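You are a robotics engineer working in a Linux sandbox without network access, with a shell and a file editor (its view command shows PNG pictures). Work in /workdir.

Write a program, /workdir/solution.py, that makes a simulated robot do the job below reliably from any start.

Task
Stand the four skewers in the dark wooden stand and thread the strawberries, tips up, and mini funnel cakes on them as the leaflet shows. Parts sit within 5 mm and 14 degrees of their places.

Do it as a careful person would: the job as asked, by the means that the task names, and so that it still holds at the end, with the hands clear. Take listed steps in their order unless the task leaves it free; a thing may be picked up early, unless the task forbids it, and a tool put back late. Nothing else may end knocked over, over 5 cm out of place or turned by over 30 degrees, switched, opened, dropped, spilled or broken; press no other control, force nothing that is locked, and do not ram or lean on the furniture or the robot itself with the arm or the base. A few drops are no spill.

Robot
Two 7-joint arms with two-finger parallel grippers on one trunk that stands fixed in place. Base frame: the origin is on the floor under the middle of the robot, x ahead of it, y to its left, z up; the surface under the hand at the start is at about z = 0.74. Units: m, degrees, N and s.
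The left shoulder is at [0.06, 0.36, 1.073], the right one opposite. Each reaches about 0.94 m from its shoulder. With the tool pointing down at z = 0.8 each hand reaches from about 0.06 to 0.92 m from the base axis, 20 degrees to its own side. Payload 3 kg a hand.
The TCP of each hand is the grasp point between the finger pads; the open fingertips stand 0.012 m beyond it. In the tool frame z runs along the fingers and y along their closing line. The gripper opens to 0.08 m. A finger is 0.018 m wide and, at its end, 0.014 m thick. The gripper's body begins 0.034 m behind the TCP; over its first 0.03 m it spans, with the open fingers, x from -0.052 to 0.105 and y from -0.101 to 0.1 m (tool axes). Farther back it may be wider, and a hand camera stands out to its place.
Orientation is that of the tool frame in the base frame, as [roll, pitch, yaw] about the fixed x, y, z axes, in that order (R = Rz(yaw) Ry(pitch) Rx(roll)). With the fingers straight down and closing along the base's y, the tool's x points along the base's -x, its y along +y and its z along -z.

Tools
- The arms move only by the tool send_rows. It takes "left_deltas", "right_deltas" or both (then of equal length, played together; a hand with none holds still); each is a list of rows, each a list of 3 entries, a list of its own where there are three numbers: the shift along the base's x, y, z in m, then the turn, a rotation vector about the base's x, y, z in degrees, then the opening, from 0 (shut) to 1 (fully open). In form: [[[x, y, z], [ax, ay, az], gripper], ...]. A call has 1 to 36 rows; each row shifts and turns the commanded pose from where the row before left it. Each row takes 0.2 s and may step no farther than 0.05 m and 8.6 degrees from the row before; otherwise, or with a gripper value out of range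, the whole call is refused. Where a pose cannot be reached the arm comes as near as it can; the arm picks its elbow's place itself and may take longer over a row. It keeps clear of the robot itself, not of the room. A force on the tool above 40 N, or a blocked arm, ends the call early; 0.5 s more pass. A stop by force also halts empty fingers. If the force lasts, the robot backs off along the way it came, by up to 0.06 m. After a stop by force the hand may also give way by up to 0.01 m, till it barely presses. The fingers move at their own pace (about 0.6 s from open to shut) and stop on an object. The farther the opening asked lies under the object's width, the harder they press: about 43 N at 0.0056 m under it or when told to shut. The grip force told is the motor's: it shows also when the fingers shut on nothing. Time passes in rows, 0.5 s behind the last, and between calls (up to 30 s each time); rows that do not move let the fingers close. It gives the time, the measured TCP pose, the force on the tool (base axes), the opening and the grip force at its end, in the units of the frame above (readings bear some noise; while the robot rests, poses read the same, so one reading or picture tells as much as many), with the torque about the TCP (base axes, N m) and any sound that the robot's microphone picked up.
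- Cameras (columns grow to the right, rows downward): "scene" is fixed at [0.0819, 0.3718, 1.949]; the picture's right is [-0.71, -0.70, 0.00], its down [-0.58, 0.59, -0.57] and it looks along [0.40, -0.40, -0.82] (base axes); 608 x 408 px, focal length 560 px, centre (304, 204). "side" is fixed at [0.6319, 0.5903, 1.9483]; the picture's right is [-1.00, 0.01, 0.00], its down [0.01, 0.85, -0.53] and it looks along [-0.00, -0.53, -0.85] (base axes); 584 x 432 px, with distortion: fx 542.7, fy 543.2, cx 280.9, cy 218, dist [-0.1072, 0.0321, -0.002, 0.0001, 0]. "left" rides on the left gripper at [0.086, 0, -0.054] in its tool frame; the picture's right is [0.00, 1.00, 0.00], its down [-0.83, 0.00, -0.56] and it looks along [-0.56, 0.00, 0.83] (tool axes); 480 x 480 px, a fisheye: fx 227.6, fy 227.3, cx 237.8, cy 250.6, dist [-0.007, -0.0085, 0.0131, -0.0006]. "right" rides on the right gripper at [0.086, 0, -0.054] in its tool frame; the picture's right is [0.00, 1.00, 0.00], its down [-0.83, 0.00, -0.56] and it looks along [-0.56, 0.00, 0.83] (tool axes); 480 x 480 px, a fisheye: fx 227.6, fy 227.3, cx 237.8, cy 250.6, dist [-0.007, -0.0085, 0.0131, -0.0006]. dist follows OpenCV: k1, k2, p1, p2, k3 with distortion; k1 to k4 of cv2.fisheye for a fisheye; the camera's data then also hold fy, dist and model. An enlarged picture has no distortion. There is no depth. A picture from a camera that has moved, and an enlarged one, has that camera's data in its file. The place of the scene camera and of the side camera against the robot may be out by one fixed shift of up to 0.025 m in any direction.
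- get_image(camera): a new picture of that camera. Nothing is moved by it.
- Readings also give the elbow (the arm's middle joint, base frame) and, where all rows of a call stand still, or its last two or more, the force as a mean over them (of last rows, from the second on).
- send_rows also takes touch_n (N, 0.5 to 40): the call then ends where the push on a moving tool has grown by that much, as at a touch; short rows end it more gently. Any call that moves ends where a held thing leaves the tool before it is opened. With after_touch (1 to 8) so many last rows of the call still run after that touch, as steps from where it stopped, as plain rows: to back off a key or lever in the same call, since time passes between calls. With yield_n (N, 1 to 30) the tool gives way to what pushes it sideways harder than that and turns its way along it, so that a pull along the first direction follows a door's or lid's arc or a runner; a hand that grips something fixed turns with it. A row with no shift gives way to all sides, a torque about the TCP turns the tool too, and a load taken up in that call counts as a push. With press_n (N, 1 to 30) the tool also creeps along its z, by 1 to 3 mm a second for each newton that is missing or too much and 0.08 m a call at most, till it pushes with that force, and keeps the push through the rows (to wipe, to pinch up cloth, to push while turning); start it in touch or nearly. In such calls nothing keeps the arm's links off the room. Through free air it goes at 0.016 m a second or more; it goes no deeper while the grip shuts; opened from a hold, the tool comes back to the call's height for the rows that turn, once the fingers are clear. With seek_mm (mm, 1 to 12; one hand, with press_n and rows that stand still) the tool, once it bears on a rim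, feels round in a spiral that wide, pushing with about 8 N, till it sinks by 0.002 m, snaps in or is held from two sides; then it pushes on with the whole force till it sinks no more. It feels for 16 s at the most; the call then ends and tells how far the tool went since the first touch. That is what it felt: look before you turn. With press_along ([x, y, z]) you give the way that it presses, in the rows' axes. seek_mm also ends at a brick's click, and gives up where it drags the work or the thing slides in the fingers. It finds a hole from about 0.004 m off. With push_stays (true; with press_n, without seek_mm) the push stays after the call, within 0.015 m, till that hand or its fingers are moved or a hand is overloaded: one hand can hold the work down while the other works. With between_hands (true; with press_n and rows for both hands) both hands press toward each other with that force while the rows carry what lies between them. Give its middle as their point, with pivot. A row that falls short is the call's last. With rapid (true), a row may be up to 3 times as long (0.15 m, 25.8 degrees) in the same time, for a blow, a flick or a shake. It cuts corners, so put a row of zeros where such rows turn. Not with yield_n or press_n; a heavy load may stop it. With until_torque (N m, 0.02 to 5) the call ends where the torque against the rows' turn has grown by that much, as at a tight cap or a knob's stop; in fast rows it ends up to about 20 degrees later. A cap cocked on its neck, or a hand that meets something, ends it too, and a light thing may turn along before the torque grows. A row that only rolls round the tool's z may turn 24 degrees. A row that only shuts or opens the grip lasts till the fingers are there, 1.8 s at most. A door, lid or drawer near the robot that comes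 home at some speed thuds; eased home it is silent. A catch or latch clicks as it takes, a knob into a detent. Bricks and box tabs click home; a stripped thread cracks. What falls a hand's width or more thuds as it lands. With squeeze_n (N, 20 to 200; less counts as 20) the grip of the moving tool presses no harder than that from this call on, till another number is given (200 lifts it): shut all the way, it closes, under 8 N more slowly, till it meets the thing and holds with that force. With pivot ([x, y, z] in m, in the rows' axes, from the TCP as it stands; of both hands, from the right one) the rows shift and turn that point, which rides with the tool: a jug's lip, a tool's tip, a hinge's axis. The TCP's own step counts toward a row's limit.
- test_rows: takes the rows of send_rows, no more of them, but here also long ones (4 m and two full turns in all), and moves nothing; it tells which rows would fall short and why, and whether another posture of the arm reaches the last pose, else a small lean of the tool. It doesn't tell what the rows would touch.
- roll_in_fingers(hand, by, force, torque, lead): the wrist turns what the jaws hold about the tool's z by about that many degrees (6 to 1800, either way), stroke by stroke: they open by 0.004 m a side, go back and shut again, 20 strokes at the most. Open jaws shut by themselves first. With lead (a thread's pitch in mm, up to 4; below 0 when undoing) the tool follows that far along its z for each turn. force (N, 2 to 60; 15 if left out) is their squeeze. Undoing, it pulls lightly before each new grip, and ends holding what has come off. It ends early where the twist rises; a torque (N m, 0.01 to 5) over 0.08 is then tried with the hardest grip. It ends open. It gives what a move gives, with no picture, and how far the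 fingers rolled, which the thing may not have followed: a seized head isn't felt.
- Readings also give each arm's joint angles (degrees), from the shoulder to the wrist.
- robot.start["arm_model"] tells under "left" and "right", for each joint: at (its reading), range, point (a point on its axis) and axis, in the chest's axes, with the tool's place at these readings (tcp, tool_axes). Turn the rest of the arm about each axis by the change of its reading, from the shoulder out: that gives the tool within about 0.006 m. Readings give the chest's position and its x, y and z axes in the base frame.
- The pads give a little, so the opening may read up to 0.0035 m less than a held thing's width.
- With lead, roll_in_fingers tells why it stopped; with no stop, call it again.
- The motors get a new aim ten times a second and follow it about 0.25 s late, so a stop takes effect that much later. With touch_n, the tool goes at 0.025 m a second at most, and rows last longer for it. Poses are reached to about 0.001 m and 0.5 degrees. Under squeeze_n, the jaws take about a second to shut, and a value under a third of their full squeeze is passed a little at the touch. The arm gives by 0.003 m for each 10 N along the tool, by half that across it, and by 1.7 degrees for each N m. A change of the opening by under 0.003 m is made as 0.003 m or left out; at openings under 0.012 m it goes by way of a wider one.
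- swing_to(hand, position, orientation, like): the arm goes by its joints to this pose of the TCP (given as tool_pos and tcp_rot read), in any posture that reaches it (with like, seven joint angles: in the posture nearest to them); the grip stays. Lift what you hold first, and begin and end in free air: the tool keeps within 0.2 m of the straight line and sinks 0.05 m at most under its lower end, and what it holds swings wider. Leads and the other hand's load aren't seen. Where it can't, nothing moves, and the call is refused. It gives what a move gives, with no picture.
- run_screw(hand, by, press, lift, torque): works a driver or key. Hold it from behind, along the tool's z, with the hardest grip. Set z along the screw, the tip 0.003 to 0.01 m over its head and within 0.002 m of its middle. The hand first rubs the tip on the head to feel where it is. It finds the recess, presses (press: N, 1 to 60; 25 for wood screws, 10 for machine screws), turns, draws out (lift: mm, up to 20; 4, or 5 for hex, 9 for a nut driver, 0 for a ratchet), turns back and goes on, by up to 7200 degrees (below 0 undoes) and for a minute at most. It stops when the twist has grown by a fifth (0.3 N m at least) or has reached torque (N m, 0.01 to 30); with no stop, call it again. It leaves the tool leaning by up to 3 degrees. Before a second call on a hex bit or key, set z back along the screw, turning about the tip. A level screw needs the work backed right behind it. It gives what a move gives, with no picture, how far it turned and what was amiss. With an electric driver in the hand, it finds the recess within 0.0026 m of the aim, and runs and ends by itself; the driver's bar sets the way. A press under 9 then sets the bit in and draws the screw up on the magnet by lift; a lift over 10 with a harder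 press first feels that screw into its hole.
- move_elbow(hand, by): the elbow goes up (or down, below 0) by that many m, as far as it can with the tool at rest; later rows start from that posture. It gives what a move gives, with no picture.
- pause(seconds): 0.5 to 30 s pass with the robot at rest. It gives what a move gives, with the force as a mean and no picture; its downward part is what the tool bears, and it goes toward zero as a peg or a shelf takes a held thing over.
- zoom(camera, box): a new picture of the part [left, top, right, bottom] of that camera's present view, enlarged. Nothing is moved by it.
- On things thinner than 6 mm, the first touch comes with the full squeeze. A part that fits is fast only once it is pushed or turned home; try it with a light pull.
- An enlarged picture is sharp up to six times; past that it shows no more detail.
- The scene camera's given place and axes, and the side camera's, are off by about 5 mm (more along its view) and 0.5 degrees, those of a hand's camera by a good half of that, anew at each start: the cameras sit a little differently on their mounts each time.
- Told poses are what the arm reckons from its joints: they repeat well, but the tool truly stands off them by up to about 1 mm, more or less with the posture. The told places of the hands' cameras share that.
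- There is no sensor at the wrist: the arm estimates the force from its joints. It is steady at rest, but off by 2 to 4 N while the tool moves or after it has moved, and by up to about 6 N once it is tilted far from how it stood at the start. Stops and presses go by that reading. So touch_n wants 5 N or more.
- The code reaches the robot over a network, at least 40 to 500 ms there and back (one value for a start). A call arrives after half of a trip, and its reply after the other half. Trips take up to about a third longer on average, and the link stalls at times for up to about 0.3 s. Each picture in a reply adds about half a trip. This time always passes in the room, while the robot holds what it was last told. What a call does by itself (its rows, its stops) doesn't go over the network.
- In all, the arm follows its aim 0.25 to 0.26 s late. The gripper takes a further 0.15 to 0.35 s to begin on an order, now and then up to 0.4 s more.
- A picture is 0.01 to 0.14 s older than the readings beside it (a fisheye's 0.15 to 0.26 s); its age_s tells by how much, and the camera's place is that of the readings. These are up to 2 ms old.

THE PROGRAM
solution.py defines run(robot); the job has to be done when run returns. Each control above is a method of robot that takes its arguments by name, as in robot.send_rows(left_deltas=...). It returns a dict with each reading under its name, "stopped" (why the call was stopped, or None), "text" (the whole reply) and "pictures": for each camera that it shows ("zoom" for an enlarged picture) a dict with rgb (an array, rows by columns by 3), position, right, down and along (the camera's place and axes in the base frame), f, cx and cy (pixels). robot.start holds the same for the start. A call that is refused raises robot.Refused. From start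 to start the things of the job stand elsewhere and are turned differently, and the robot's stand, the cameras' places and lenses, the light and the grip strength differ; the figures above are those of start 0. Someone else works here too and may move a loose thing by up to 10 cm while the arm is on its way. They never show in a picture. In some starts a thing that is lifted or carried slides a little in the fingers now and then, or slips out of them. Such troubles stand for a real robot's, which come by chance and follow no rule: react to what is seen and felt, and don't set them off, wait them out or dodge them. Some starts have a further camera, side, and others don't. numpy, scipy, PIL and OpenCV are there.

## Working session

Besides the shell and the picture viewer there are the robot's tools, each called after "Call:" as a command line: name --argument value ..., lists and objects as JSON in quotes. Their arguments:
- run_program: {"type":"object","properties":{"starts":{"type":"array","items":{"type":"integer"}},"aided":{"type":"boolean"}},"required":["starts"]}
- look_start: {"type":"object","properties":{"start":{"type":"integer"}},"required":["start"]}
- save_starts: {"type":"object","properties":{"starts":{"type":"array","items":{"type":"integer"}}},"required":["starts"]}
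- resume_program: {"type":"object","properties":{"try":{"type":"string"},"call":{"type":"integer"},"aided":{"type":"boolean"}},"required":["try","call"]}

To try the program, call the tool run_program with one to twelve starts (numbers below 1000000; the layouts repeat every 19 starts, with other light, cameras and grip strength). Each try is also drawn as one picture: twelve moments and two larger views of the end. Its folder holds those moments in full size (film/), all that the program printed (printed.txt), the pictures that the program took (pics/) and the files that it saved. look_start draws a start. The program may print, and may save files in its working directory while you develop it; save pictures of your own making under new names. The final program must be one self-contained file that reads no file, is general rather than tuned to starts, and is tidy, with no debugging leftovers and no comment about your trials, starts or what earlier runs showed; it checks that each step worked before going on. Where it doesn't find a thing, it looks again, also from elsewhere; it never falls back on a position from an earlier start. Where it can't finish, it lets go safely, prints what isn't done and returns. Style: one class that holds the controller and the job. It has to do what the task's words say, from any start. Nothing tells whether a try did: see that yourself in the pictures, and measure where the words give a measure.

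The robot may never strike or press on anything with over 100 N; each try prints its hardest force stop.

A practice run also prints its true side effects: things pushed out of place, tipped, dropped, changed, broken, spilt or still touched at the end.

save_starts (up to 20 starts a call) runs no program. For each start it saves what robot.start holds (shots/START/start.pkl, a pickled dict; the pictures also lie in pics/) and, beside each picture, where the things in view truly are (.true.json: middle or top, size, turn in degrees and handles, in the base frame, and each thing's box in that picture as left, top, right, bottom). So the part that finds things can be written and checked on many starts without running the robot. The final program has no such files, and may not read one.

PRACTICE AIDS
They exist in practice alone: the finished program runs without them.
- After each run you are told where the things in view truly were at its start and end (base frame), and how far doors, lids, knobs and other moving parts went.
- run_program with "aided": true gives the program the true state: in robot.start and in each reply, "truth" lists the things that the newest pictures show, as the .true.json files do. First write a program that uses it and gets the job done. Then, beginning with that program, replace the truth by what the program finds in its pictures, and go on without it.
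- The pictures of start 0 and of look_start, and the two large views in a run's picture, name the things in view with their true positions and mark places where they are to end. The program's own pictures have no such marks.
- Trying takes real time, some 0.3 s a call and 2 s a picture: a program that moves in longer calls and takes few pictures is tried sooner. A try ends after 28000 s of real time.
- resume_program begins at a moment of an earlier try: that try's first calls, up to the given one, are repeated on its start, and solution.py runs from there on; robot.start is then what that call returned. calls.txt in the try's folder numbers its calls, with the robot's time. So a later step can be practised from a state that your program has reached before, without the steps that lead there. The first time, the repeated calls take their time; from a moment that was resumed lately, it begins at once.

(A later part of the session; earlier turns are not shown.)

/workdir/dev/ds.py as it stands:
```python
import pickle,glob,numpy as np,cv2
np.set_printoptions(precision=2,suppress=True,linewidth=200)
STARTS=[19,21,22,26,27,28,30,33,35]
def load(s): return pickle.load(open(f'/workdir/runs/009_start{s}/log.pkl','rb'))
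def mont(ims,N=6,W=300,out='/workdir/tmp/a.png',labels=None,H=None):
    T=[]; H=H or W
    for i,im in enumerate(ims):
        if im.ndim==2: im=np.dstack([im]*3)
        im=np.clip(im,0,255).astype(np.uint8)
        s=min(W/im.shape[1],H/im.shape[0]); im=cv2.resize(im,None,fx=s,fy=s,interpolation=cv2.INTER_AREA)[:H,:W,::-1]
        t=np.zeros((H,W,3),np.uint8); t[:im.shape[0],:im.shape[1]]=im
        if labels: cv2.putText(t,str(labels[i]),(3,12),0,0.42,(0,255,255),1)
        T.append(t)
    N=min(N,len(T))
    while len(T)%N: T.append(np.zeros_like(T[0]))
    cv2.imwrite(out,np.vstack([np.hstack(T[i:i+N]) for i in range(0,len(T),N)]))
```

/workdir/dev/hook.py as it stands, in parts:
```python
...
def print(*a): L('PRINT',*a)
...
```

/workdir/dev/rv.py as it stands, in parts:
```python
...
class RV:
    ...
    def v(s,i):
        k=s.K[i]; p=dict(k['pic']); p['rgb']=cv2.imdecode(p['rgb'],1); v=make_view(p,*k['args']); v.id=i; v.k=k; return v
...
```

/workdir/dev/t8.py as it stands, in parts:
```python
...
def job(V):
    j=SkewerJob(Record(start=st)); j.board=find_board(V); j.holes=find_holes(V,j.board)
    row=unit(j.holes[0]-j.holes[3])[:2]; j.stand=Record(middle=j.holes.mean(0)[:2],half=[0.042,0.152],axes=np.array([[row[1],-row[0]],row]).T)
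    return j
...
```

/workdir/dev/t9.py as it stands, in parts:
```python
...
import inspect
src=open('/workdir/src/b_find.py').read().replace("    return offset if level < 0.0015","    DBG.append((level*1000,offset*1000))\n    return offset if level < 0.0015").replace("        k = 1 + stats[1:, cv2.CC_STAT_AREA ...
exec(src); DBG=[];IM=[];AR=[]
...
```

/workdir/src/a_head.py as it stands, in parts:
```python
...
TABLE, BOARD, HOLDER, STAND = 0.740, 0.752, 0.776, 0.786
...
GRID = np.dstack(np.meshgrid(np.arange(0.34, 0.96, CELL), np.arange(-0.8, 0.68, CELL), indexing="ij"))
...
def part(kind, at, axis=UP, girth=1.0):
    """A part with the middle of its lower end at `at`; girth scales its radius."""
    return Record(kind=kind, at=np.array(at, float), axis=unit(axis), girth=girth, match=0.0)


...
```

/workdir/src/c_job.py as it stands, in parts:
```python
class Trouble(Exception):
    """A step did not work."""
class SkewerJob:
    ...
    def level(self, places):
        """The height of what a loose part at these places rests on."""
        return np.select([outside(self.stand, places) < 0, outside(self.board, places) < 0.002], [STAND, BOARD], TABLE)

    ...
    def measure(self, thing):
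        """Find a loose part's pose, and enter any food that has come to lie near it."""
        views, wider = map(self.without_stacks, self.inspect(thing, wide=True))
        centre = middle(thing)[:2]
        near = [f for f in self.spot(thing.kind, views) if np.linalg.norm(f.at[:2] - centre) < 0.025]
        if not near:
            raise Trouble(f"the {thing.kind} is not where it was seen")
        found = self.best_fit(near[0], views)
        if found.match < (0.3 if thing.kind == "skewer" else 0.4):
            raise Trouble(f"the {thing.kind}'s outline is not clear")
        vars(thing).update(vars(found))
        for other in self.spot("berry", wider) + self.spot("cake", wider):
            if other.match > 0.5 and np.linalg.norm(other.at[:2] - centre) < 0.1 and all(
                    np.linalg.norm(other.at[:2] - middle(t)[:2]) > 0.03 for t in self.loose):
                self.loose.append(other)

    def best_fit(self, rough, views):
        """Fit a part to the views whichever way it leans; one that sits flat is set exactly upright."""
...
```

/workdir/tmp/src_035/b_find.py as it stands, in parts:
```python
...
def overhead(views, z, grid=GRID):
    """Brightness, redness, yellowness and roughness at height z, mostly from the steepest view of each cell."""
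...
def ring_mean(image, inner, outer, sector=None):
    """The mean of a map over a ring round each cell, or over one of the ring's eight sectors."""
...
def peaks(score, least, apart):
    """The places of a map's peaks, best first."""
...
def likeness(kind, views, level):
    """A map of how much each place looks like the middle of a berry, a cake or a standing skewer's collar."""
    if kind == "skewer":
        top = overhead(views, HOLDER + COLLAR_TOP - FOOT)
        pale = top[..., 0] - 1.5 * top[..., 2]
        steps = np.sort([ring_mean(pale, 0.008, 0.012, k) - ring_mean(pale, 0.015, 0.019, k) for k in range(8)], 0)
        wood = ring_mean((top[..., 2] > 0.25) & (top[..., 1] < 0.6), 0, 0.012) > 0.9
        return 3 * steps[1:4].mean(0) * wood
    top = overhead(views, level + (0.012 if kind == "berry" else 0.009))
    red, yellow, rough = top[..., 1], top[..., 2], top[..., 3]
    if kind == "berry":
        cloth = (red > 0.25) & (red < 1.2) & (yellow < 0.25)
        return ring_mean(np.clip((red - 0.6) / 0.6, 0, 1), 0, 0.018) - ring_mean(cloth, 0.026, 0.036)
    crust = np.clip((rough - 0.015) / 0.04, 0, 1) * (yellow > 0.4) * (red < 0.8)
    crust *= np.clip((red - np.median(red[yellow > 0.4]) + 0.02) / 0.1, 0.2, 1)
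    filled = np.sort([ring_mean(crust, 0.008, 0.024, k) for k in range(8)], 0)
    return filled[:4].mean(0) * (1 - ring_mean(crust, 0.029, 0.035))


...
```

```bash
cd /workdir; sed -n 351,684p src/c_job.py
```

```text
        upright, lying, options = turn(lean_to(UP, thing.axis)), 50 < tilt < 150, []
        centre = along(thing, (LYING_GRASP if lying else STANDING_GRASP)[thing.kind])
        for pitch in range(-180, 180, 5 if lying else 10):
            for spin in range(0, 360, 180 if lying else 10):
                axes = upright @ tool_axes(heading + spin, pitch)
                if axes[2, 2] > -0.3:
                    continue
                for back in range(0, 11 if lying else 5, 2):
                    place = centre - back * MM * axes[:, 2]
                    options.append(Record(hand=hand, place=place, axes=axes, key=(pitch, back),
                                          cost=0.03 * abs(pitch) + 0.35 * back + 2 * abs(axes[2, 1]),
                                          held=into_tool(thing, place, axes)))
        return ranked(hand, options, widened, thing.kind)

    def seat(self, held, index):
        """Where a held part's lower end is when it is let go at a hole of the stand."""
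        if held.kind == "skewer":
            return self.holes[index] - FOOT * UP
        tip = along(self.stacks[index][0], LENGTH["skewer"])
        return tip - UP * (0.028 - held.at @ held.axis)

    def seatings(self, hand, held, index, widened):
        """The free ways to bring a held part to its place in the stand, cheapest first."""
        options = []
        for yaw in range(0, 360, 10):
            axes = tool_axes(yaw, pitch_of(held))
            options.append(Record(place=self.seat(held, index) - axes @ held.at, axes=axes, cost=0))
        return ranked(hand, options, widened, held.kind, 70 if held.kind == "skewer" else 33, slanted=False)

    def free_spots(self, hand, index, without=()):
        """Roomy level spots that this hand reaches, and also a hand that reaches the given hole."""
        heights = self.heights(without)
        places = np.dstack([GRID, heights])

        def distance(free):
            return cv2.distanceTransform(np.uint8(free), cv2.DIST_L2, 3) * CELL

        level = distance(np.abs(heights - BOARD) < MM) + distance(np.abs(heights - TABLE) < MM)
        room = np.minimum(distance(heights < BOARD + MM), distance(heights < STAND + 0.005) - 0.05)
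        second = max(self.hands, key=lambda h: spare_reach(h, self.holes[index] + 0.2 * UP))
        spare = np.minimum(*(spare_reach(h, places) for h in (hand, second)))
        score = np.minimum(room, 0.07) + np.minimum(spare, 0.05) - 0.03 * (heights < BOARD - MM)
        score -= 0.04 * np.linalg.norm(GRID - self.stand.middle, axis=2)
        score *= (level > 0.028) & (room > 0.025) & (spare > 0.025) & (outside(self.board, GRID) < 0.06)
        return [(places[cells(place)], 30 * (0.12 - value)) for place, value in peaks(score, 0.005, 0.04)[:8]]

    def settings(self, hand, held, spots, widened, pitches):
        """The free ways to set a held part down on one of the spots, cheapest first; pitches maps to their costs."""
        options = []
        for pitch, extra in pitches.items():
            for yaw in range(0, 360, 15):
                axes = tool_axes(yaw, pitch)
                thing = out_of_tool(held, np.zeros(3), axes)
                lowest = min(solid[:, 2].min() for solid in bodies(thing))
                for spot, cost in spots:
                    place = spot - np.r_[middle(thing)[:2], lowest - 0.0015]
                    options.append(Record(place=place, axes=axes, cost=cost + extra, spot=spot, axis=thing.axis))
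        return ranked(hand, options, widened, held.kind)

    def standings(self, hand, held, spots, widened):
        """The free ways to set held food down so near upright that it settles that way."""
        upright = pitch_of(held)
        pitches = {p: 0.15 * abs(upright - p) for p in (upright, *range(-45, 46, 5))
                   if abs(p) < 48 and p * upright >= 0 and 0 <= abs(upright) - abs(p) <= 36}
        return self.settings(hand, held, spots, widened, pitches)

    def layings(self, hand, held, spots, widened):
        """The free ways to lay a held part down so that the hand can then take it steeply from its tip's side."""
        pitch = min(range(-20, 41, 5), key=lambda p: abs(angle(tool_axes(0, p) @ held.axis, UP) - 105) + 0.5 * abs(p))
        sequels = []
        for end in self.settings(hand, held, spots, widened, {pitch: 0}):
            place, axes = end.spot + 0.021 * UP, tool_axes(np.degrees(np.arctan2(end.axis[1], end.axis[0])), 45)
            sequels.append(Record(place=place, axes=axes, cost=end.cost, end=end))
        return [sequel.end for sequel in ranked(hand, sequels, widened, held.kind)]

    def plan(self, thing, index):
        """The best grasp of a part and where it goes: into the stand, or else upright or lying to a free spot."""
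        widened = self.widened([thing])
        at_hole = self.widened([thing, *self.stacks[index]])
        best = {}
        for hand in self.hands:
            for grasp in self.grasps(hand, thing, widened):
                best.setdefault((hand.name, grasp.key), grasp)
        grasps = sorted(best.values(), key=lambda g: g.cost)
        for ways in (None, self.standings, self.layings)[:1 if thing.kind == "skewer" else 3]:
            plans = []
            spots = {hand.name: self.free_spots(hand, index, [thing]) for hand in self.hands if ways}
            for grasp in grasps:
                if len(plans) > 5 or plans and grasp.cost > plans[0].grasp.cost + 2:
                    break
                if ways:
                    ends = ways(grasp.hand, grasp.held, spots[grasp.hand.name], widened)
                else:
                    ends = self.seatings(grasp.hand, grasp.held, index, at_hole)
                plans += [Record(grasp=grasp, direct=ways is None, end=end) for end in ends[:1]]
            if plans:
                return min(plans, key=lambda p: p.grasp.cost + p.end.cost)
        raise Trouble(f"there is no free way to take the {thing.kind}")

    # ----- Handling -----

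    def grip(self, hand, kind):
        """Shut the fingers on a skewer, or close in on soft food a millimetre at a time until they just bear on it."""
        if kind == "skewer":
            self.set_width(hand, 0.0)
            if not 0.003 < self.opening(hand) < 0.008:
                raise Trouble("the fingers did not get the skewer")
            return
        widest, narrowest, enough = FEEL[kind]
        self.set_width(hand, widest + 0.008)
        above = self.opening(hand) - 0.004
        self.set_width(hand, above)
        touched = False
        while above > narrowest + 0.004:
            # The smallest move is 3 mm, so each step is 4 mm in and 3 mm out. The reading is coarse, hence the mean.
            above = (above + self.opening(hand)) / 2
            self.set_width(hand, above - 0.004 + SHORT_OF)
            force = self.grip_force(hand)
            if force > enough or touched and force > FIRST_TOUCH:
                return
            touched = force > FIRST_TOUCH
            above += force / FINGER_STIFFNESS - MM
            self.set_width(hand, above + SHORT_OF)
        raise Trouble(f"the fingers did not find the {kind}")

    def pick(self, thing, grasp):
        """Take a part, with a last look just above it."""
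        hand, kind = grasp.hand, thing.kind
        back = -grasp.axes[:, 2] * 0.04
        hand.width = OPEN_WIDTH[kind] if kind != "skewer" else 0.05
        self.travel(hand, grasp.place + back, grasp.axes)
        view = self.look(hand, bodies(thing), 0.014)
        seen = fit(thing, [view], (4, 3, 2, 1.5, 1), shift=[3, 3, 0.1], lean=0.3, girth=0.01)
        if seen.match < 0.35 or np.linalg.norm(seen.at - thing.at) > 0.004:
            raise Trouble(f"the {kind} has moved")
        place = grasp.place + middle(seen) - middle(thing)
        lag = hand.aim[0] - view.tcp
        hand.width = OPEN_WIDTH[kind]
        self.move(hand, [(place + lag + back, grasp.axes)])
        if self.move(hand, [(place + lag, grasp.axes)], 0.004, touch_n=6):
            raise Trouble(f"the hand touched something on its way to the {kind}")
        self.grip(hand, kind)
        self.loose = [other for other in self.loose if other is not thing]
        if kind == "skewer" and seen.axis[2] > 0.9:
            self.holders.append(part("holder", seen.at))
        hand.held = into_tool(seen, *self.pose(hand))
        hand.held.at[1] = hand.held.axis[1] = 0
        self.see_held(hand, resting=True)
        self.shift(hand, UP * (0.05 if kind == "skewer" else 0.03), 0.01)
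        self.check_hold(hand)

    def check_hold(self, hand, also=()):
        """A view of the held part, and whether it sits as before. Food that has slid far has to be taken anew."""
        view, moved, turned = self.see_held(hand, also)
        if hand.held.kind != "skewer" and (np.linalg.norm(moved) > 0.004 or turned > 7):
            raise Trouble(f"the {hand.held.kind} has slid in the fingers")
        return view, np.linalg.norm(moved) < 0.004 and turned < 2

    def let_go(self, hand, slanted=False):
        """Open the fingers and draw the hand away."""
        width = OPEN_WIDTH[hand.held.kind] if hand.held else min(self.opening(hand) + 0.01, FULL_WIDTH)
        for _ in range(2):
            self.set_width(hand, width)
        hand.held = None
        self.shift(hand, -0.03 * hand.aim[1][:, 2] * slanted + UP * (0.02 if slanted else 0.05))

    def set_down(self, hand, end):
        """Put the held part on a free spot; returns it as it should lie there."""
        self.travel(hand, end.place + 0.03 * UP, end.axes)
        self.shift(hand, hand.aim[0] - self.pose(hand)[0] - 0.03 * UP, 0.004, touch_n=6)
        thing = out_of_tool(hand.held, *self.pose(hand))
        self.loose.append(thing)
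        self.let_go(hand, slanted=True)
        return thing

    def hover(self, hand, index, target, gap):
        """Hold the part upright, a gap above a target at the stand. Returns a view of both, and the pose to end in."""
        widened = self.widened(self.stacks[index])
        for _ in range(3):
            ends = self.seatings(hand, hand.held, index, widened)
            if not ends:
                raise Trouble(f"there is no free way to bring the {hand.held.kind} to the stand")
            end = ends[0]
            self.travel(hand, end.place + UP * (target[2] + gap - self.seat(hand.held, index)[2]), end.axes)
            view, steady = self.check_hold(hand, [target])
            if steady:
                return view, end
        raise Trouble(f"the {hand.held.kind} doesn't keep still in the fingers")

    def stand_skewer(self, hand, index):
        """Put the held skewer's foot into a hole of the stand."""
        view, _ = self.hover(hand, index, self.holes[index], 0.03)
        hole = fit(part("hole", self.holes[index]), [view], (5, 3, 2, 1, 1), shift=[5, 5, 0.02], lean=0.02, girth=0.1)
        if hole.match < 0.3:
            raise Trouble("the hole is not seen clearly")
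        above = hand.aim[0] + hole.at + 0.004 * UP - out_of_tool(hand.held, view.tcp, view.tool).at
        for miss in np.array([(0, 0), (1, 0), (-1, 0), (0, 1), (0, -1), (1, 1), (-1, -1), (1, -1), (-1, 1)]) * 0.0017:
            self.move(hand, [(above + np.r_[miss, 0], hand.aim[1])], 0.004, touch_n=8)
            start = self.pose(hand)[0][2]
            self.shift(hand, -UP * (FOOT + 0.007), 0.003, touch_n=6)
            if start - self.pose(hand)[0][2] > FOOT - 0.002:
                break
            self.shift(hand, UP * (above[2] - hand.aim[0][2]), 0.01)
        else:
            raise Trouble("the skewer did not go into its hole")
        self.holes[index] = hole.at + np.r_[miss, 0]
        self.let_go(hand)

    def thread(self, hand, index):
        """Lower the held food over a skewer's tip and let it slide home."""
        skewer, kind = self.stacks[index][0], hand.held.kind
        tip = along(skewer, LENGTH["skewer"])
        view, end = self.hover(hand, index, tip, 0.042)
        piece = out_of_tool(hand.held, view.tcp, view.tool)
        hide(view.free, view, bodies(piece)[0], 6)
        seen = fit(skewer, [view], (4, 3, 2, 1, 1), shift=[2, 2, 0.1], lean=0.05, girth=0.001,
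                   shape=[[(100, 3)] + SHAPE["skewer"][0][1:]])
        if seen.match > 0.3:
            tip = along(seen, LENGTH["skewer"])
        self.shift(hand, tip + 0.008 * UP - along(piece, 0.004), 0.01)
        touched = self.shift(hand, -0.013 * UP, 0.003, touch_n=6)
        _, moved, turned = self.see_held(hand)
        if touched or moved[2] > 0.004 or turned > 8:
            raise Trouble(f"the {kind} did not go over the tip")
        self.shift(hand, UP * (end.place[2] - self.pose(hand)[0][2]), 0.003, touch_n=6)
        self.let_go(hand)

    def choose(self, kind, index):
        """The loose part of a kind that suits this hole best."""
        things = [thing for thing in self.loose if thing.kind == kind]
        if not things:
            raise Trouble(f"no loose {kind} was found")
        over = self.holes[index] + 0.2 * UP

        def cost(thing):
            able = [spare_reach(hand, middle(thing)) > 0.015 for hand in self.hands]
            direct = any(can and spare_reach(hand, over) > 0.015 for hand, can in zip(self.hands, able))
            return np.linalg.norm(thing.at - over) - direct + 0.5 * able[0] * direct + 2 * self.doubt(thing) + 3 * (thing.match < 0.25)
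        return min(things, key=cost)

    def bring(self, kind, index):
        """Get a part of this kind to a hole of the stand, by way of free spots where one grasp won't do."""
        thing = self.choose(kind, index)
        for _ in range(5):
            self.setbacks.append(middle(thing)[:2])
            self.measure(thing)
            plan = self.plan(thing, index)
            hand = plan.grasp.hand
            self.pick(thing, plan.grasp)
            self.setbacks.pop()
            if plan.direct:
                return (self.stand_skewer if kind == "skewer" else self.thread)(hand, index)
            thing = self.set_down(hand, plan.end)
        raise Trouble(f"the {kind} could not be made ready")

    def still_holds(self, hand):
        if hand.held.kind == "skewer":
            return self.opening(hand) > 0.0015
        try:
            self.see_held(hand)
            return True
        except Trouble:
            return self.grip_force(hand) > FIRST_TOUCH

    def empty(self, hand, index):
        """Put down the food that a hand still holds, or stand its skewer, and bring the hand up clear."""
        if hand.held and self.still_holds(hand):
            if hand.held.kind == "skewer":
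                return self.stand_skewer(hand, index)
            spots, widened = self.free_spots(hand, index), self.widened()
            ends = self.standings(hand, hand.held, spots, widened)
            ends = ends or self.layings(hand, hand.held, spots, widened)
            ends = ends or self.settings(hand, hand.held, spots, widened, {0: 0})
            if not ends:
                raise Trouble(f"there is no free spot for the {hand.held.kind}")
            self.set_down(hand, ends[0])
        elif hand.held or hand.aim[0][2] < 0.92:
            self.let_go(hand, slanted=hand.aim[0][2] < 0.83)

    # ----- The job -----

    def worked(self, step, *arguments):
        """Do a step; if it fails, say why."""
        try:
            step(*arguments)
            return True
        except (Trouble, self.robot.Refused) as trouble:
            print(f"Setback: {trouble}")
            return False

    def look_round(self):
        if not any(self.worked(self.survey, ahead) for ahead in (0.54, 0.5, 0.58)):
            raise Trouble("the work place could not be looked over")

    def place(self, kind, index):
        """Do one step of the leaflet, again and again with a new look round, until it is seen to be done."""
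        for _ in range(10):
            if not self.worked(self.bring, kind, index):
                for hand in self.hands:
                    if not any(self.worked(self.empty, hand, index) for _ in range(3)):
                        raise Trouble(f"the {hand.name} hand could not be cleared")
            if self.worked(self.confirm, kind, index):
                return
            self.look_round()
            if self.worked(self.confirm, kind, index):
                return
        raise Trouble(f"the {kind} did not get to place {index + 1}")

    def withdraw(self, hand):
        """Lower what a hand still holds until it rests, let go, and park the hand."""
        if hand.held:
            self.worked(lambda: self.shift(hand, UP * (TABLE - hand.aim[0][2]), 0.004, touch_n=6))
            self.worked(self.let_go, hand)
        self.worked(self.park, hand)

    def run(self):
        steps = (("skewer",) * 4,) + LAYERS
        try:
            for kinds in steps:
                self.look_round()
                for index, kind in enumerate(kinds):
                    self.place(kind, index)
        except Trouble as trouble:
            print(f"Stopped: {trouble}")
        for hand in self.hands:
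            self.withdraw(hand)
        for index, stack in enumerate(self.stacks):
            missing = [kinds[index] for kinds in steps[len(stack):]]
            if missing:
                print(f"Not done at place {index + 1} from the left: {', '.join(missing)}")


def run(robot):
    SkewerJob(robot).run()
```

```bash
cd /workdir; cat dev/hook.py; cat dev/t8.py; cat dev/t11.py; cat dev/rv.py; cat dev/expbase.py
```

```text
# ===== development logging =====
import time as _time, pickle as _pickle, traceback as _tb, builtins as _b
np.set_printoptions(precision=1,suppress=True,linewidth=200)
_LOG=open('log.txt','w'); _S=Record(job=None,n=0,keep=[],tag='',truth=None,t0=_time.time())
def L(*a): _b.print('%6.1f'%(_S.job.reading['t'] if _S.job else 0),*a,file=_LOG,flush=True)
def print(*a): L('PRINT',*a)
def _d(t):
    if t is None: return 'None'
    return f"{t.kind}{t.at*1000} ax{np.degrees(t.axis)} g{t.girth:.3f} m{t.match:.2f}"
def _true(t):
    T=[x for x in _S.truth or [] if t.kind in x['name']]
    if not T: return ''
    x=min(T,key=lambda x:np.linalg.norm(x['centre']-middle(t))); return f" err{(middle(t)-x['centre'])*1000} tilt {x['tilt']}"
class _Robot:
    def __init__(s,r): s.r=r; s.start=r.start; s.Refused=r.Refused
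    def __getattr__(s,n):
        f=getattr(s.r,n)
        def g(**k):
            o=f(**k)
            if o.get('truth'): _S.truth=o['truth']
            x=[l for l in o['text'].split('\n') if l and not l.startswith(('t:','left_','right_','chest','right joints','left joints','stopped'))] if n!='zoom' else []
            if n!='zoom' and any(2.6<o.get(h+'_grip_force',0) and o[h+'_grip_width']>0.02 for h in ('left','right')): L('   !HARD',n,[(o[h+'_grip_force'],o[h+'_grip_width']) for h in ('left','right')])
            if o.get('stopped') or x: L('   !',n,o.get('stopped'),x)
            return o
        return g
_mv=make_view
def make_view(picture,*a):
    v=_mv(picture,*a); _S.n+=1; v.id=_S.n
    _S.keep.append(dict(id=v.id,tag=_S.tag,args=[np.array(x) for x in a],truth=_S.truth,pic={k:(cv2.imencode('.jpg',x,[1,95,cv2.IMWRITE_JPEG_SAMPLING_FACTOR,cv2.IMWRITE_JPEG_SAMPLING_FACTOR_444])[1] if k=='rgb' else x) for k,x in picture.items()},fits=[]))
    v.rec=_S.keep[-1]; return v
_fit=fit; _Q=[0]
def fit(guess,views,*a,**k):
    r=_fit(guess,views,*a,**k)
    if not views: return r
    if views[0].close: _S.hf.append((r,views[0]))
    elif not (a and a[0][0]==7) and not _Q[0]:
        for v in views: v.rec['fits'].append((dict(vars(guess)),dict(vars(r)),a,k,[w.id for w in views]))
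        L('    fit',[v.id for v in views],_d(r),'moved',(middle(r)-middle(guess))*1000,_true(r))
    return r
_sp=SkewerJob.spot
def _spot(s,*a):
    _Q[0]=1; r=_sp(s,*a); _Q[0]=0; return r
SkewerJob.spot=_spot
_sh=SkewerJob.see_held
def _see(s,h,*a,**k):
    old=h.held; _S.hf=[]
    try: return _sh(s,h,*a,**k)
    finally:
        v=_S.hf[0][1]; r=h.held if h.held is not old else max((x[0] for x in _S.hf),key=lambda x:x.match)
        G,W=out_of_tool(old,v.tcp,v.tool),out_of_tool(r,v.tcp,v.tool); W.match=r.match
        v.rec['fits'].append((dict(vars(G)),dict(vars(W)),(),dict(pivot=0),[v.id]))
        L('  held',v.id,_d(r),'first %.2f'%_S.hf[0][0].match,'d',(middle(r)-middle(old))*1000,'gf',s.reading[h.name+'_grip_force'],'w',s.opening(h),_true(W))
SkewerJob.see_held=_see
def _wrap(name,after=None,before=None):
    f=getattr(SkewerJob,name)
    def g(s,*a,**k):
        old=_S.tag
        if before: _S.tag=name; L(name,before(s,*a,**k))
        r=f(s,*a,**k); _S.tag=old
        if after: L('  '+name,after(s,r,*a,**k))
        return r
    setattr(SkewerJob,name,g)
def _p(h,o): l,y,_=lean_and_yaw(h,o.place,o.axes); return f"{o.place*1000} yaw {y:.0f} lean {l[:2]} c{o.cost:.1f}"
_wrap('survey',lambda s,r,*a:' '.join('%s%.0f,%.0f:%.2f'%(t.kind[0],*t.at[:2]*1000,t.match) for t in s.loose)+f" holes {s.holes.mean(0)*1000} {[h.offset*1000 for h in s.hands]}",lambda s,*a:'')
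_wrap('bring',None,lambda s,*a:f"========== {a} real {_time.time()-_S.t0:.0f}")
_wrap('measure',None,lambda s,t:_d(t))
_wrap('plan',lambda s,r,*a:f"{r.grasp.hand.name} {r.grasp.key} {_p(r.grasp.hand,r.grasp)} -> {'stand' if r.direct else 'spot tilt %.0f'%angle(r.end.axis,UP)} {_p(r.grasp.hand,r.end)} j {np.array(s.reading[r.grasp.hand.name+'_joint angles']).round()}")
_wrap('confirm',lambda s,r,*a:'OK',lambda s,*a:'')
for _n in ('pick','set_down','stand_skewer','thread','let_go','empty'): _wrap(_n,None,lambda s,*a,**k:'')
_sw=SkewerJob.set_width; _W=[]
def _set_width(s,h,*w,**k):
    old=h.width; r=_sw(s,h,*w,**k); _W.append('%.1f/%.1f:%.1f'%(w[-1]*1000,s.opening(h)*1000,r) if w[-1]!=old else '%.1f'%r); return r
SkewerJob.set_width=_set_width
_wrap('grip',lambda s,r,*a:f"{len(_W)} "+' '.join(_W[-14:]),lambda s,h,k:(_W.clear(),s.pose(h)[0]*1000,s.reading[h.name+'_force'])[1:])
_mvv=SkewerJob.move
def _move(s,h,wp,*a,**k):
    try: return _mvv(s,h,wp,*a,**k)
    except Trouble as e:
        L('MOVEFAIL',h.name,wp[-1][0]*1000,lean_and_yaw(h,*wp[-1]),'at',h.aim[0]*1000,lean_and_yaw(h,*h.aim),s.reading[h.name+'_joint angles'] if h.name+'_joint angles' in s.reading else '',s.reading[h.name+'_force'],s.reading['text'][-700:].replace('\n',' ; ')); raise
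SkewerJob.move=_move
def run(robot):
    try:
        _S.job=SkewerJob(_Robot(robot)); _S.job.run()
    except BaseException: L('CRASH',_tb.format_exc()); _b.print('crash')
    L('end real',_time.time()-_S.t0)
    _pickle.dump(_S.keep,open('views.pkl','wb'))
from rv import *
exec(compile(open('/workdir/src/c_job.py').read(),'c_job','exec'))
st=pickle.load(open('/workdir/shots/0/start.pkl','rb'))
def job(V):
    j=SkewerJob(Record(start=st)); j.board=find_board(V); j.holes=find_holes(V,j.board)
    row=unit(j.holes[0]-j.holes[3])[:2]; j.stand=Record(middle=j.holes.mean(0)[:2],half=[0.042,0.152],axes=np.array([[row[1],-row[0]],row]).T)
    return j
if __name__=='__main__':
  for s in STARTS[:5]:
    d=DS(s); V=d.views('sur_'); j=job(V); t0=time.time(); j.take_stock(V)
    print(s,'%.1fs'%(time.time()-t0),' '.join('%s%.2f/%.0f'%(t.kind[0],t.match,1000*min(np.linalg.norm(t.at[:2]-x['centre'][:2]) for x in d.T if t.kind in x['name'])) for t in j.loose))
from t8 import *
R=RV('036_start66'); S=[R.v(i) for i in range(519,525)]; j=job(S)
for ids in ((510,512,514),(511,513,515),range(519,525)):
    V=[R.v(i) for i in ids]; sc=likeness('berry',V,np.maximum(j.level(GRID),BOARD)); near=np.linalg.norm(GRID-[.454,-.013],axis=2)<0.02
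    top=overhead(V,0.764); print(ids,sc[near].max(),np.percentile(top[...,1][np.linalg.norm(GRID-[.454,-.013],axis=2)<0.016],[10,30,50,70,90])*100)
V=[R.v(i) for i in (510,512,514)]; f=j.best_fit(part('berry',[.454,-.013,.74]),V); print(f.at*1000,f.match)
# where dropped things ended
import re
for run in sorted(glob.glob('/workdir/runs/0[123][2356]_*')):
    if run.split('/')[-1][:3] not in ('015','022','023','036'): continue
    K=pickle.load(open(run+'/views.pkl','rb')); T0=next(k['truth'] for k in K if k['truth']); out=[]
    m=re.search(r'holes \[ *([\d.]+) +(-?[\d.]+)',open(run+'/log.txt').read()); hx,hy=float(m[1]),float(m[2])
    seen=[x['centre'] for k in K[:40] for x in k['truth'] or []]
    for k in K:
        if k['tag']!='survey': continue
        for x in k['truth'] or []:
            c=np.array(x['centre'])
            if c[2]<0.8 and min(np.linalg.norm(c-s) for s in seen)>0.015: seen.append(c); out.append('%s%.0f,%.0f,z%.0f,t%d'%(x['name'].split()[-1][:2],c[0]*1000-hx,c[1]*1000-hy,c[2]*1000,x['tilt']))
    print(run[-11:],' '.join(out))
# load views of a run: from rv import *; R=RV('010_start3'); R.v(id); R.show([ids])
import sys; sys.path.insert(0,'/workdir/dev')
from hx import *
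np.set_printoptions(precision=1,suppress=True,linewidth=200)
def P(d): t=part(d['kind'],d['at'],d['axis'],d['girth']); t.match=d['match']; return t
class RV:
    def __init__(s,run): s.run=run; s.K={k['id']:k for k in pickle.load(open(f'/workdir/runs/{run}/views.pkl','rb'))}
    def v(s,i):
        k=s.K[i]; p=dict(k['pic']); p['rgb']=cv2.imdecode(p['rgb'],1); v=make_view(p,*k['args']); v.id=i; v.k=k; return v
    def im(s,i,fits=True):
        v=s.v(i); im=draw(v,[])[::-1,::-1].copy()
        for g,r,a,k,ids in (v.k['fits'] if fits else []):
            for t,c in ((P(g),(255,0,255)),(P(r),(0,255,255))):
                for B in bodies(t,k.get('shape')): cv2.polylines(im,[(cv2.convexHull(project(v,B).astype(np.float32))*16).astype(np.int32)],True,c,1,cv2.LINE_AA,4)
        return im[::-1,::-1]
    def lab(s,i): k=s.K[i]; return f"{s.run[-7:]} {i} {k['tag']} "+' '.join('%.2f'%f[1]['match'] for f in k['fits'][-3:])
if __name__=='__main__':
    ims=[];lab=[];W=300;N=4;fits=True
    for a in sys.argv[1:]:
        if 'start' in a: R=RV(a)
        elif a[0]=='W': W=int(a[1:])
        elif a[0]=='N': N=int(a[1:])
        elif a=='raw': fits=False
        else:
            r=[int(x) for x in a.split('-')]
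            for i in range(r[0],r[-1]+1): ims.append(R.im(i,fits)); lab.append(R.lab(i))
    mont(ims,N,W,labels=lab)

class Stop(Exception): pass
def _to_berry(s,used,kind='berry'):
    def stop(*a): raise Stop
    s.grip=stop
    for th in [t for t in s.loose if t.kind==kind and not any(t is u for u in used) and outside(s.board,t.at)<-0.03]:
        used.append(th)
        try:
            s.measure(th)
            if angle(th.axis,UP)>1: continue
            g=min([g for h in s.hands for g in s.grasps(h,th,s.widened([th])) if g.key==(0,0)],key=lambda g:g.cost)
            s.pick(th,g)
        except Stop: return g.hand
        except (Trouble,ValueError) as e: L('skip',e)
```

```bash
cd /workdir/dev; cat hx.py; grep -m3 -n "survey" ../runs/036_start66/log.txt | cut -c1-400; python3 - <<'E'
from rv import *
R=RV('036_start66'); print([(i,k['tag']) for i,k in list(R.K.items())[:30]])
E
```

```text
import sys; sys.path.insert(0,'/workdir/dev')
from ds import *
import time
for _f in sorted(glob.glob('/workdir/src/[ab]_*.py')): exec(compile(open(_f).read(),_f,'exec'))
CAL=pickle.load(open('/workdir/tmp/cal.pkl','rb'))
class DS:
    def __init__(d,s):
        d.L=load(s); d.s=s; d.c={}
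        for h in ('right','left'):
            mk=lambda p,w=0:make_view(p,np.zeros(3),np.zeros(3),w,0.08)
            ps=[p for p in d.L if p['name'].startswith('sur_'+h)]; V=[mk(p) for p in ps]
            c=np.vstack([v.image[::4,::4,1:].reshape(-1,2) for v in V]); w=np.median(c[c[:,1]<np.median(c[:,1])],0)
            sh=np.mean([v.tcp-p['tool'][h][0] for v,p in zip(V,ps)],0)
            off=camera_offset([mk(p) for p in d.L if p['name'].startswith('fin_'+h)])
            d.c[h]=(sh,np.zeros(3) if off is None else off,w)
        d.T=d.L[0]['all']
    def view(d,p): v=make_view(p,*d.c[p['hand']],p['width'][p['hand']]); v.hand=p['hand']; return v
    def views(d,pre): return [d.view(p) for p in d.L if p['name'].startswith(pre)]
def draw(v,things,shape=None):
    im=(255*(v.rgb/255.)**0.8).astype(np.uint8); im[v.free==0]//=2
    for t in things:
        for P in bodies(t,shape):
            cv2.polylines(im,[(cv2.convexHull(project(v,P).astype(np.float32))*16).astype(np.int32)],True,(0,255,255),1,cv2.LINE_AA,4)
    return im[::-1,::-1]
1:   0.0 survey 
2:  26.1   survey b600,96:0.93 b638,178:0.89 b692,190:0.83 b576,10:0.75 b786,234:0.67 b454,-14:0.38 c498,-452:0.70 c496,-364:0.68 c556,-598:0.66 c778,-402:0.54 c784,-498:0.54 c732,-616:0.44 s552,-284:0.99 s552,-214:0.82 s548,-74:0.72 s550,-144:0.65 s746,-492:0.17 holes [ 692. -178.  786.] [array([ 0.5, -2.4, -0.7]), array([-0.7,  3.2,  3.2])]
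73: 208.2 survey 
[(1, 'survey'), (2, 'survey'), (3, 'survey'), (4, 'survey'), (5, 'survey'), (6, 'survey'), (7, 'survey'), (8, 'survey'), (9, 'survey'), (10, 'survey'), (11, 'survey'), (12, 'survey'), (13, 'survey'), (14, 'survey'), (15, 'survey'), (16, 'survey'), (17, 'survey'), (18, 'survey'), (19, 'measure'), (20, 'measure'), (21, 'measure'), (22, 'measure'), (23, 'measure'), (24, 'measure'), (25, 'pick'), (26, 'pick'), (27, 'pick'), (28, 'stand_skewer'), (29, 'confirm'), (30, 'confirm')]
```

```bash
cd /workdir/dev; python3 - <<'E'
from rv import *
R=RV('036_start66'); print([(i,k['pic']['f'],np.round(k['args'][1]*1000,1)) for i,k in list(R.K.items())[:18]])
E
sed -i 's/S=\[R.v(i) for i in range(519,525)\]/S=[R.v(i) for i in (7,8,9,16,17,18)]/' t11.py; python3 t11.py; cd ..; python3 dev/rv.py W300 N3 raw 036_start66 510-515
```

```text
[(1, 222.5, array([0., 0., 0.])), (2, 222.5, array([0., 0., 0.])), (3, 222.5, array([0., 0., 0.])), (4, 219.3, array([0., 0., 0.])), (5, 221.4, array([0., 0., 0.])), (6, 221.4, array([0., 0., 0.])), (7, 219.3, array([ 0.5, -2.4, -0.7])), (8, 221.4, array([ 0.5, -2.4, -0.7])), (9, 221.4, array([ 0.5, -2.4, -0.7])), (10, 222.5, array([0., 0., 0.])), (11, 222.5, array([0., 0., 0.])), (12, 222.5, array([0., 0., 0.])), (13, 219.3, array([0., 0., 0.])), (14, 221.4, array([0., 0., 0.])), (15, 221.5, array([0., 0., 0.])), (16, 219.3, array([-0.7,  3.2,  3.2])), (17, 221.4, array([-0.7,  3.2,  3.2])), (18, 221.5, array([-0.7,  3.2,  3.2]))]
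(510, 512, 514) 0.25428602 [ 44.9  64.4  76.4  87.2 101.2]
(511, 513, 515) 0.27947685 [ 44.5  57.6  75.9  91.2 111.2]
range(519, 525) 0.3566294 [ 63.5  77.6  87.4  97.2 114.7]
[455.9 -12.2 740. ] 0.7090495832786995
015_start38 st-28,189,z769,t0 ca-248,-55,z748,t0
015_start40 ca-68,-25,z760,t180 ca-107,72,z760,t0 ca-162,184,z760,t0
015_start41 ca47,-189,z760,t0 ca-120,-190,z760,t0
015_start45 st-10,349,z769,t0
015_start46 st-162,348,z769,t0 st-22,247,z769,t0
015_start52 st-118,398,z769,t180 ca-163,-206,z760,t0
022_start38 st-186,276,z768,t105 st-271,402,z756,t106 st-118,323,z768,t106
/022_start4 st-104,253,z768,t105 st-130,321,z769,t0
022_start41 st-12,239,z768,t105 st-127,260,z768,t105 st103,361,z769,t0
022_start46 st-96,425,z768,t106 st-147,259,z768,t105 st-66,286,z768,t105
/022_start5 st-258,136,z756,t105 st-182,357,z768,t105
022_start52 st-142,281,z768,t105 st22,309,z768,t105 st-41,393,z768,t106
/023_start4 st-107,248,z768,t105 st-165,272,z769,t0 st-74,363,z769,t0 st-86,305,z768,t106 st-157,349,z768,t105
023_start41 st6,281,z768,t106 st-148,254,z768,t106 st-43,239,z769,t0 st-79,329,z769,t0 st-170,273,z769,t0 st-64,324,z768,t105 st104,366,z769,t0 st-55,226,z769,t0
023_start45 st-96,315,z768,t105 st-21,255,z768,t106 st-174,365,z769,t0 st-164,276,z769,t0 st-121,383,z768,t105 st-58,302,z768,t106 st-89,398,z769,t0
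023_start46 st-94,391,z768,t106 st-89,370,z769,t0
/023_start5 st-156,392,z768,t105 st-150,305,z769,t0 st-259,139,z756,t105 st-154,280,z768,t106 st-167,376,z769,t0 st-91,220,z769,t0
023_start52 st-107,338,z767,t104 st-157,190,z769,t106 st-172,372,z769,t0
036_start57 
036_start58 
036_start60 sk-56,1,z780,t67
036_start63 
036_start64 
036_start65 st-125,348,z769,t0
036_start66 ca-156,-190,z760,t0 ca-153,195,z760,t0
036_start67 ca-112,293,z760,t0 ca55,-269,z760,t0
```

View /workdir/tmp/a.png

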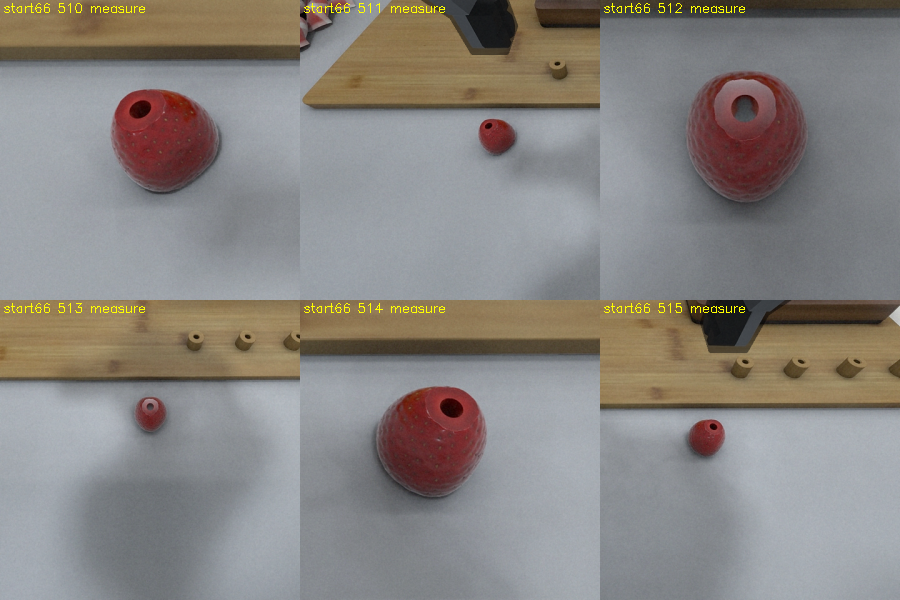

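```bash
cd /workdir/dev; cat > t12.py <<'E'
from t8 import *
from multiprocessing import Pool
def first(R):
    ids=[i for i,k in R.K.items() if k['tag']=='survey' and i<60 and np.abs(k['args'][1]).max()>0][:6]
    return [R.v(i) for i in ids]
def like(top,mode):
    red,yellow=top[...,1],top[...,2]
    cloth=(red>0.25)&(red<1.2)&(yellow<0.25)
    f={0:(red-0.6)/0.6,1:(red-yellow-0.25)/0.6,2:(red-0.5*yellow-0.35)/0.55,3:(red-0.5*yellow-0.35)/0.7}[mode]
    return ring_mean(np.clip(f,0,1),0,0.018)-ring_mean(cloth,0.026,0.036)
def one(run):
    R=RV(run); V=first(R); j=job(V); out=''
    T={x['name']:np.array(x['centre']) for v in V for x in v.k['truth'] or [] if 'erry' in x['name']}
    top=overhead(V,np.maximum(j.level(GRID),BOARD)+0.012); depth=(GRID-j.board.middle)@j.board.axes[:,0]
    for m in range(4):
        P_=peaks(like(top,m)*(depth<j.board.half[0]+0.02),0.05,0.032)
        good=[v for p,v in P_ if min(np.linalg.norm(p-c[:2]) for c in T.values())<0.015]; bad=[v for p,v in P_ if min(np.linalg.norm(p-c[:2]) for c in T.values())>=0.015]
        out+=' | %d %.2f %.2f'%(len(good),min(good),max(bad+[0]))
    return run+out
if __name__=='__main__':
    runs=[r.split('/')[-1] for r in sorted(glob.glob('/workdir/runs/0*_*')) if r.split('/')[-1][:3] in ('015','022','036','033')]
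    with Pool(4) as p:
        for l in p.imap(one,runs): print(l)
E
nproc; time python3 t12.py
```

```text
2
015_start38 | 1 0.82 0.88 | 1 0.85 0.89 | 1 0.91 0.93 | 1 0.85 0.88
015_start40 | 1 0.86 0.86 | 1 0.78 0.91 | 1 0.89 0.93 | 1 0.83 0.90
015_start41 | 1 0.77 0.83 | 1 0.84 0.84 | 1 0.88 0.89 | 1 0.83 0.83
015_start45 | 1 0.78 0.91 | 1 0.86 0.86 | 1 0.88 0.93 | 1 0.83 0.89
015_start46 | 1 0.81 0.92 | 1 0.83 0.85 | 1 0.90 0.93 | 1 0.84 0.89
015_start52 | 1 0.85 0.85 | 1 0.78 0.78 | 1 0.88 0.89 | 1 0.83 0.84
022_start38 | 1 0.80 0.88 | 1 0.85 0.89 | 1 0.91 0.92 | 1 0.85 0.87
022_start4 | 1 0.83 0.91 | 1 0.87 0.86 | 1 0.92 0.93 | 1 0.87 0.89
022_start41 | 1 0.76 0.81 | 1 0.83 0.84 | 1 0.88 0.89 | 1 0.82 0.82
022_start46 | 1 0.82 0.92 | 1 0.83 0.85 | 1 0.91 0.93 | 1 0.84 0.89multiprocessing.pool.RemoteTraceback: 
"""
Traceback (most recent call last):
  File "/workdir/dev/t12.py", line 18, in one
    out+=' | %d %.2f %.2f'%(len(good),min(good),max(bad+[0]))
                                      ~~~^^^^^^
ValueError: min() iterable argument is empty
"""

The above exception was the direct cause of the following exception:

Traceback (most recent call last):
  File "/workdir/dev/t12.py", line 23, in <module>
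    for l in p.imap(one,runs): print(l)
             ~~~~~~^^^^^^^^^^
ValueError: min() iterable argument is empty

real	0m8.041s
user	0m15.084s
sys	0m0.721s
```

```bash
cd /workdir/dev; sed -i "s/T={x\['name'\]:np.array(x\['centre'\]) for v in V for x in v.k\['truth'\] or \[\] if 'erry' in x\['name'\]}/T={tuple(x['centre']):np.array(x['centre']) for k in list(R.K.values())[:40] for x in k['truth'] or [] if 'erry' in x['name']}/; s/min(good),max/min(good+[9]),max/; s/Pool(4)/Pool(2)/" t12.py; python3 t12.py
```

```text
015_start38 | 6 0.70 0.21 | 6 0.83 0.15 | 6 0.84 0.26 | 6 0.78 0.19
015_start40 | 6 0.52 0.10 | 6 0.71 0.20 | 6 0.75 0.16 | 6 0.68 0.11
015_start41 | 6 0.51 0.00 | 6 0.73 0.22 | 6 0.76 0.18 | 6 0.69 0.10
015_start45 | 6 0.48 0.25 | 6 0.80 0.28 | 6 0.76 0.31 | 6 0.67 0.26
015_start46 | 6 0.39 0.13 | 6 0.74 0.07 | 6 0.69 0.15 | 6 0.60 0.10
015_start52 | 6 0.50 0.09 | 6 0.72 0.19 | 6 0.72 0.15 | 6 0.66 0.12
022_start38 | 6 0.70 0.21 | 6 0.83 0.13 | 6 0.84 0.26 | 6 0.79 0.19
022_start4 | 6 0.44 0.12 | 6 0.77 0.26 | 6 0.75 0.21 | 6 0.65 0.12
022_start41 | 6 0.51 0.00 | 6 0.72 0.21 | 6 0.77 0.17 | 6 0.69 0.09
022_start46 | 6 0.39 0.12 | 6 0.74 0.06 | 6 0.68 0.16 | 6 0.60 0.10
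022_start5 | 6 0.67 0.24 | 6 0.25 0.84 | 5 0.83 0.84 | 6 0.76 0.26
022_start52 | 6 0.50 0.10 | 6 0.73 0.21 | 6 0.73 0.17 | 6 0.65 0.13multiprocessing.pool.RemoteTraceback: 
"""
Traceback (most recent call last):
  File "/workdir/dev/t12.py", line 17, in one
    good=[v for p,v in P_ if min(np.linalg.norm(p-c[:2]) for c in T.values())<0.015]; bad=[v for p,v in P_ if min(np.linalg.norm(p-c[:2]) for c in T.values())>=0.015]
                             ~~~^^^^^^^^^^^^^^^^^^^^^^^^^^^^^^^^^^^^^^^^^^^^^
ValueError: min() iterable argument is empty
"""

The above exception was the direct cause of the following exception:

Traceback (most recent call last):
  File "/workdir/dev/t12.py", line 23, in <module>
    for l in p.imap(one,runs): print(l)
             ~~~~~~^^^^^^^^^^
ValueError: min() iterable argument is empty
```

```bash
cd /workdir/dev; sed -i "s/('015','022','036','033')/('036',)/" t12.py; python3 t12.py
```

```text
036_start57 | 6 0.68 0.23 | 6 0.81 0.14 | 6 0.83 0.24 | 6 0.77 0.21
036_start58 | 6 0.58 0.06 | 6 0.70 0.17 | 6 0.77 0.13 | 6 0.66 0.00
036_start60 | 6 0.54 0.06 | 6 0.73 0.23 | 6 0.78 0.19 | 6 0.70 0.11
036_start63 | 6 0.45 0.15 | 6 0.60 0.22 | 6 0.64 0.18 | 6 0.56 0.14
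036_start64 | 6 0.45 0.11 | 6 0.80 0.25 | 6 0.75 0.21 | 6 0.66 0.14
036_start65 | 6 0.49 0.15 | 6 0.77 0.12 | 6 0.73 0.17 | 6 0.66 0.15
036_start66 | 6 0.37 0.07 | 6 0.72 0.10 | 6 0.67 0.08 | 6 0.57 0.06
036_start67 | 6 0.48 0.11 | 6 0.55 0.16 | 6 0.63 0.13 | 6 0.54 0.10
```

```bash
cd /workdir; cp -r src tmp/src_036; python3 - <<'E'
import re
def sub(f,a,b):
    s=open(f).read(); assert s.count(a)==1,(f,a,s.count(a)); open(f,'w').write(s.replace(a,b))
sub('src/b_find.py',"ring_mean(np.clip((red - 0.6) / 0.6, 0, 1), 0, 0.018)","ring_mean(np.clip((red - 0.5 * yellow - 0.35) / 0.7, 0, 1), 0, 0.018)")
sub('src/c_job.py','''        if not near:
            raise Trouble(f"the {thing.kind} is not where it was seen")
        found = self.best_fit(near[0], views)
        if found.match < (0.3 if thing.kind == "skewer" else 0.4):
            raise Trouble(f"the {thing.kind}'s outline is not clear")
''','''        found = self.best_fit(near[0] if near else part(thing.kind, np.r_[centre, self.level(centre)]), views)
        if found.match < (0.3 if thing.kind == "skewer" else 0.4) + 0.12 * (not near):
            raise Trouble(f"the {thing.kind} is not clearly where it was seen")
''')
sub('src/c_job.py',"for spin in range(0, 360, 180 if lying else 10):","for spin in (-14, -7, 0, 7, 14, 166, 173, 180, 187, 194) if lying else range(0, 360, 10):")
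E
cat dev/t5.py; grep -n "berry\[" runs/036_start64/log.txt | grep -E "70[0-9]\.|71[0-9]\." | head -5; grep -n "PRINT" runs/036_start64/log.txt | head
```

```text
# offline planner test: lying berry at many places/headings on an otherwise finished board
from t8 import *
d=DS(int(sys.argv[1])); V=d.views('sur_'); j=job(V); j.take_stock(V)
for t in j.loose:
    if t.kind=='skewer': j.holders.append(part('holder',t.at))
for kinds in (("skewer",)*4,)+LAYERS[:2]:
    for i,k in enumerate(kinds): j.stacks[i].append(j.next_on(k,i))
rng=np.random.default_rng(int(sys.argv[2]))
def rest(kind,xy,axis):
    t=part(kind,[0,0,0],axis); low=min(b[:,2].min() for b in bodies(t)); t.at=np.r_[xy-middle(t)[:2],j.level(np.array(xy))-low]; return t
print('holes',j.holes.mean(0)*1000,'board',j.board.middle*1000,j.board.half*1000)
for n in range(int(sys.argv[3])):
    xy=j.holes.mean(0)[:2]+rng.uniform([-0.25,-0.1],[0.08,0.5]); tilt=rng.choice([105,105,105,180,0])
    th=rest('berry',xy,turn([0,0,rng.uniform(0,360)])@turn([0,tilt,0])@UP); out=f"{middle(th)*1000} t{tilt} h{np.degrees(np.arctan2(th.axis[1],th.axis[0])):.0f}:"
    if any(np.linalg.norm(xy-h.at[:2])<0.033 for h in j.holders) or abs(outside(j.stand,xy))<0.018 or abs(outside(j.board,xy))<0.018 or min(np.linalg.norm(j.holes[:,:2]-xy,axis=1))<0.04: continue
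    t0=time.time()
    for k in range(4):
        j.loose=[th]
        try: p=j.plan(th,3)
        except Trouble as e: out+=' NONE'; break
        out+=f" {p.grasp.hand.name[0]}{p.grasp.key}c{p.grasp.cost:.1f}"
        if p.direct: out+=' ok'; break
        t=angle(p.end.axis,UP); out+=f'>{t:.0f}'
        th=rest('berry',p.end.spot[:2],UP if t<45 else unit(p.end.axis*[1,1,0])*np.sin(np.radians(105))+UP*np.cos(np.radians(105)))
    print(out,'%.0fs'%(time.time()-t0),flush=True)
191: 710.6     fit [167, 169, 171] berry[649.3 266.4 752.3] ax[-1.1  1.5 57.3] g1.017 m0.77 moved [ 0.  0. -0.]  err[ 0.  -0.2  0.3] tilt 0
192: 710.6     fit [167, 169, 171] berry[649.3 266.8 752. ] ax[-0.   0.  57.3] g1.016 m0.76 moved [ 0.2 -0.   0. ]  err[ 0.3 -0.2  0. ] tilt 0
195: 716.5     fit [173] berry[648.3 268.4 752. ] ax[-0.   0.  57.3] g1.015 m0.70 moved [-1.   1.7 -0. ]  err[-0.7  1.4 -0. ] tilt 0
286:1069.9 measure berry[704. 392. 740.] ax[ 0.   0.  57.3] g1.000 m0.53
287:1082.5     fit [243, 245, 247] berry[708.1 378.1 759.3] ax[ -0.7  55.4 -14.5] g1.018 m0.72 moved [ 0.1  0.  -0.1]  err[ 0.9 -0.5 -1. ] tilt 106
288:1082.5 PRINT Setback: there is no free way to take the berry
293:1098.6 PRINT Setback: no berry is seen at place 4
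298:1137.8 PRINT Setback: no berry is seen at place 4
302:1153.7 PRINT Setback: there is no free way to take the berry
307:1168.9 PRINT Setback: no berry is seen at place 4
312:1208.5 PRINT Setback: no berry is seen at place 4
316:1220.5 PRINT Setback: there is no free way to take the berry
321:1233.9 PRINT Setback: no berry is seen at place 4
326:1272.2 PRINT Setback: no berry is seen at place 4
330:1286.7 PRINT Setback: there is no free way to take the berry
```

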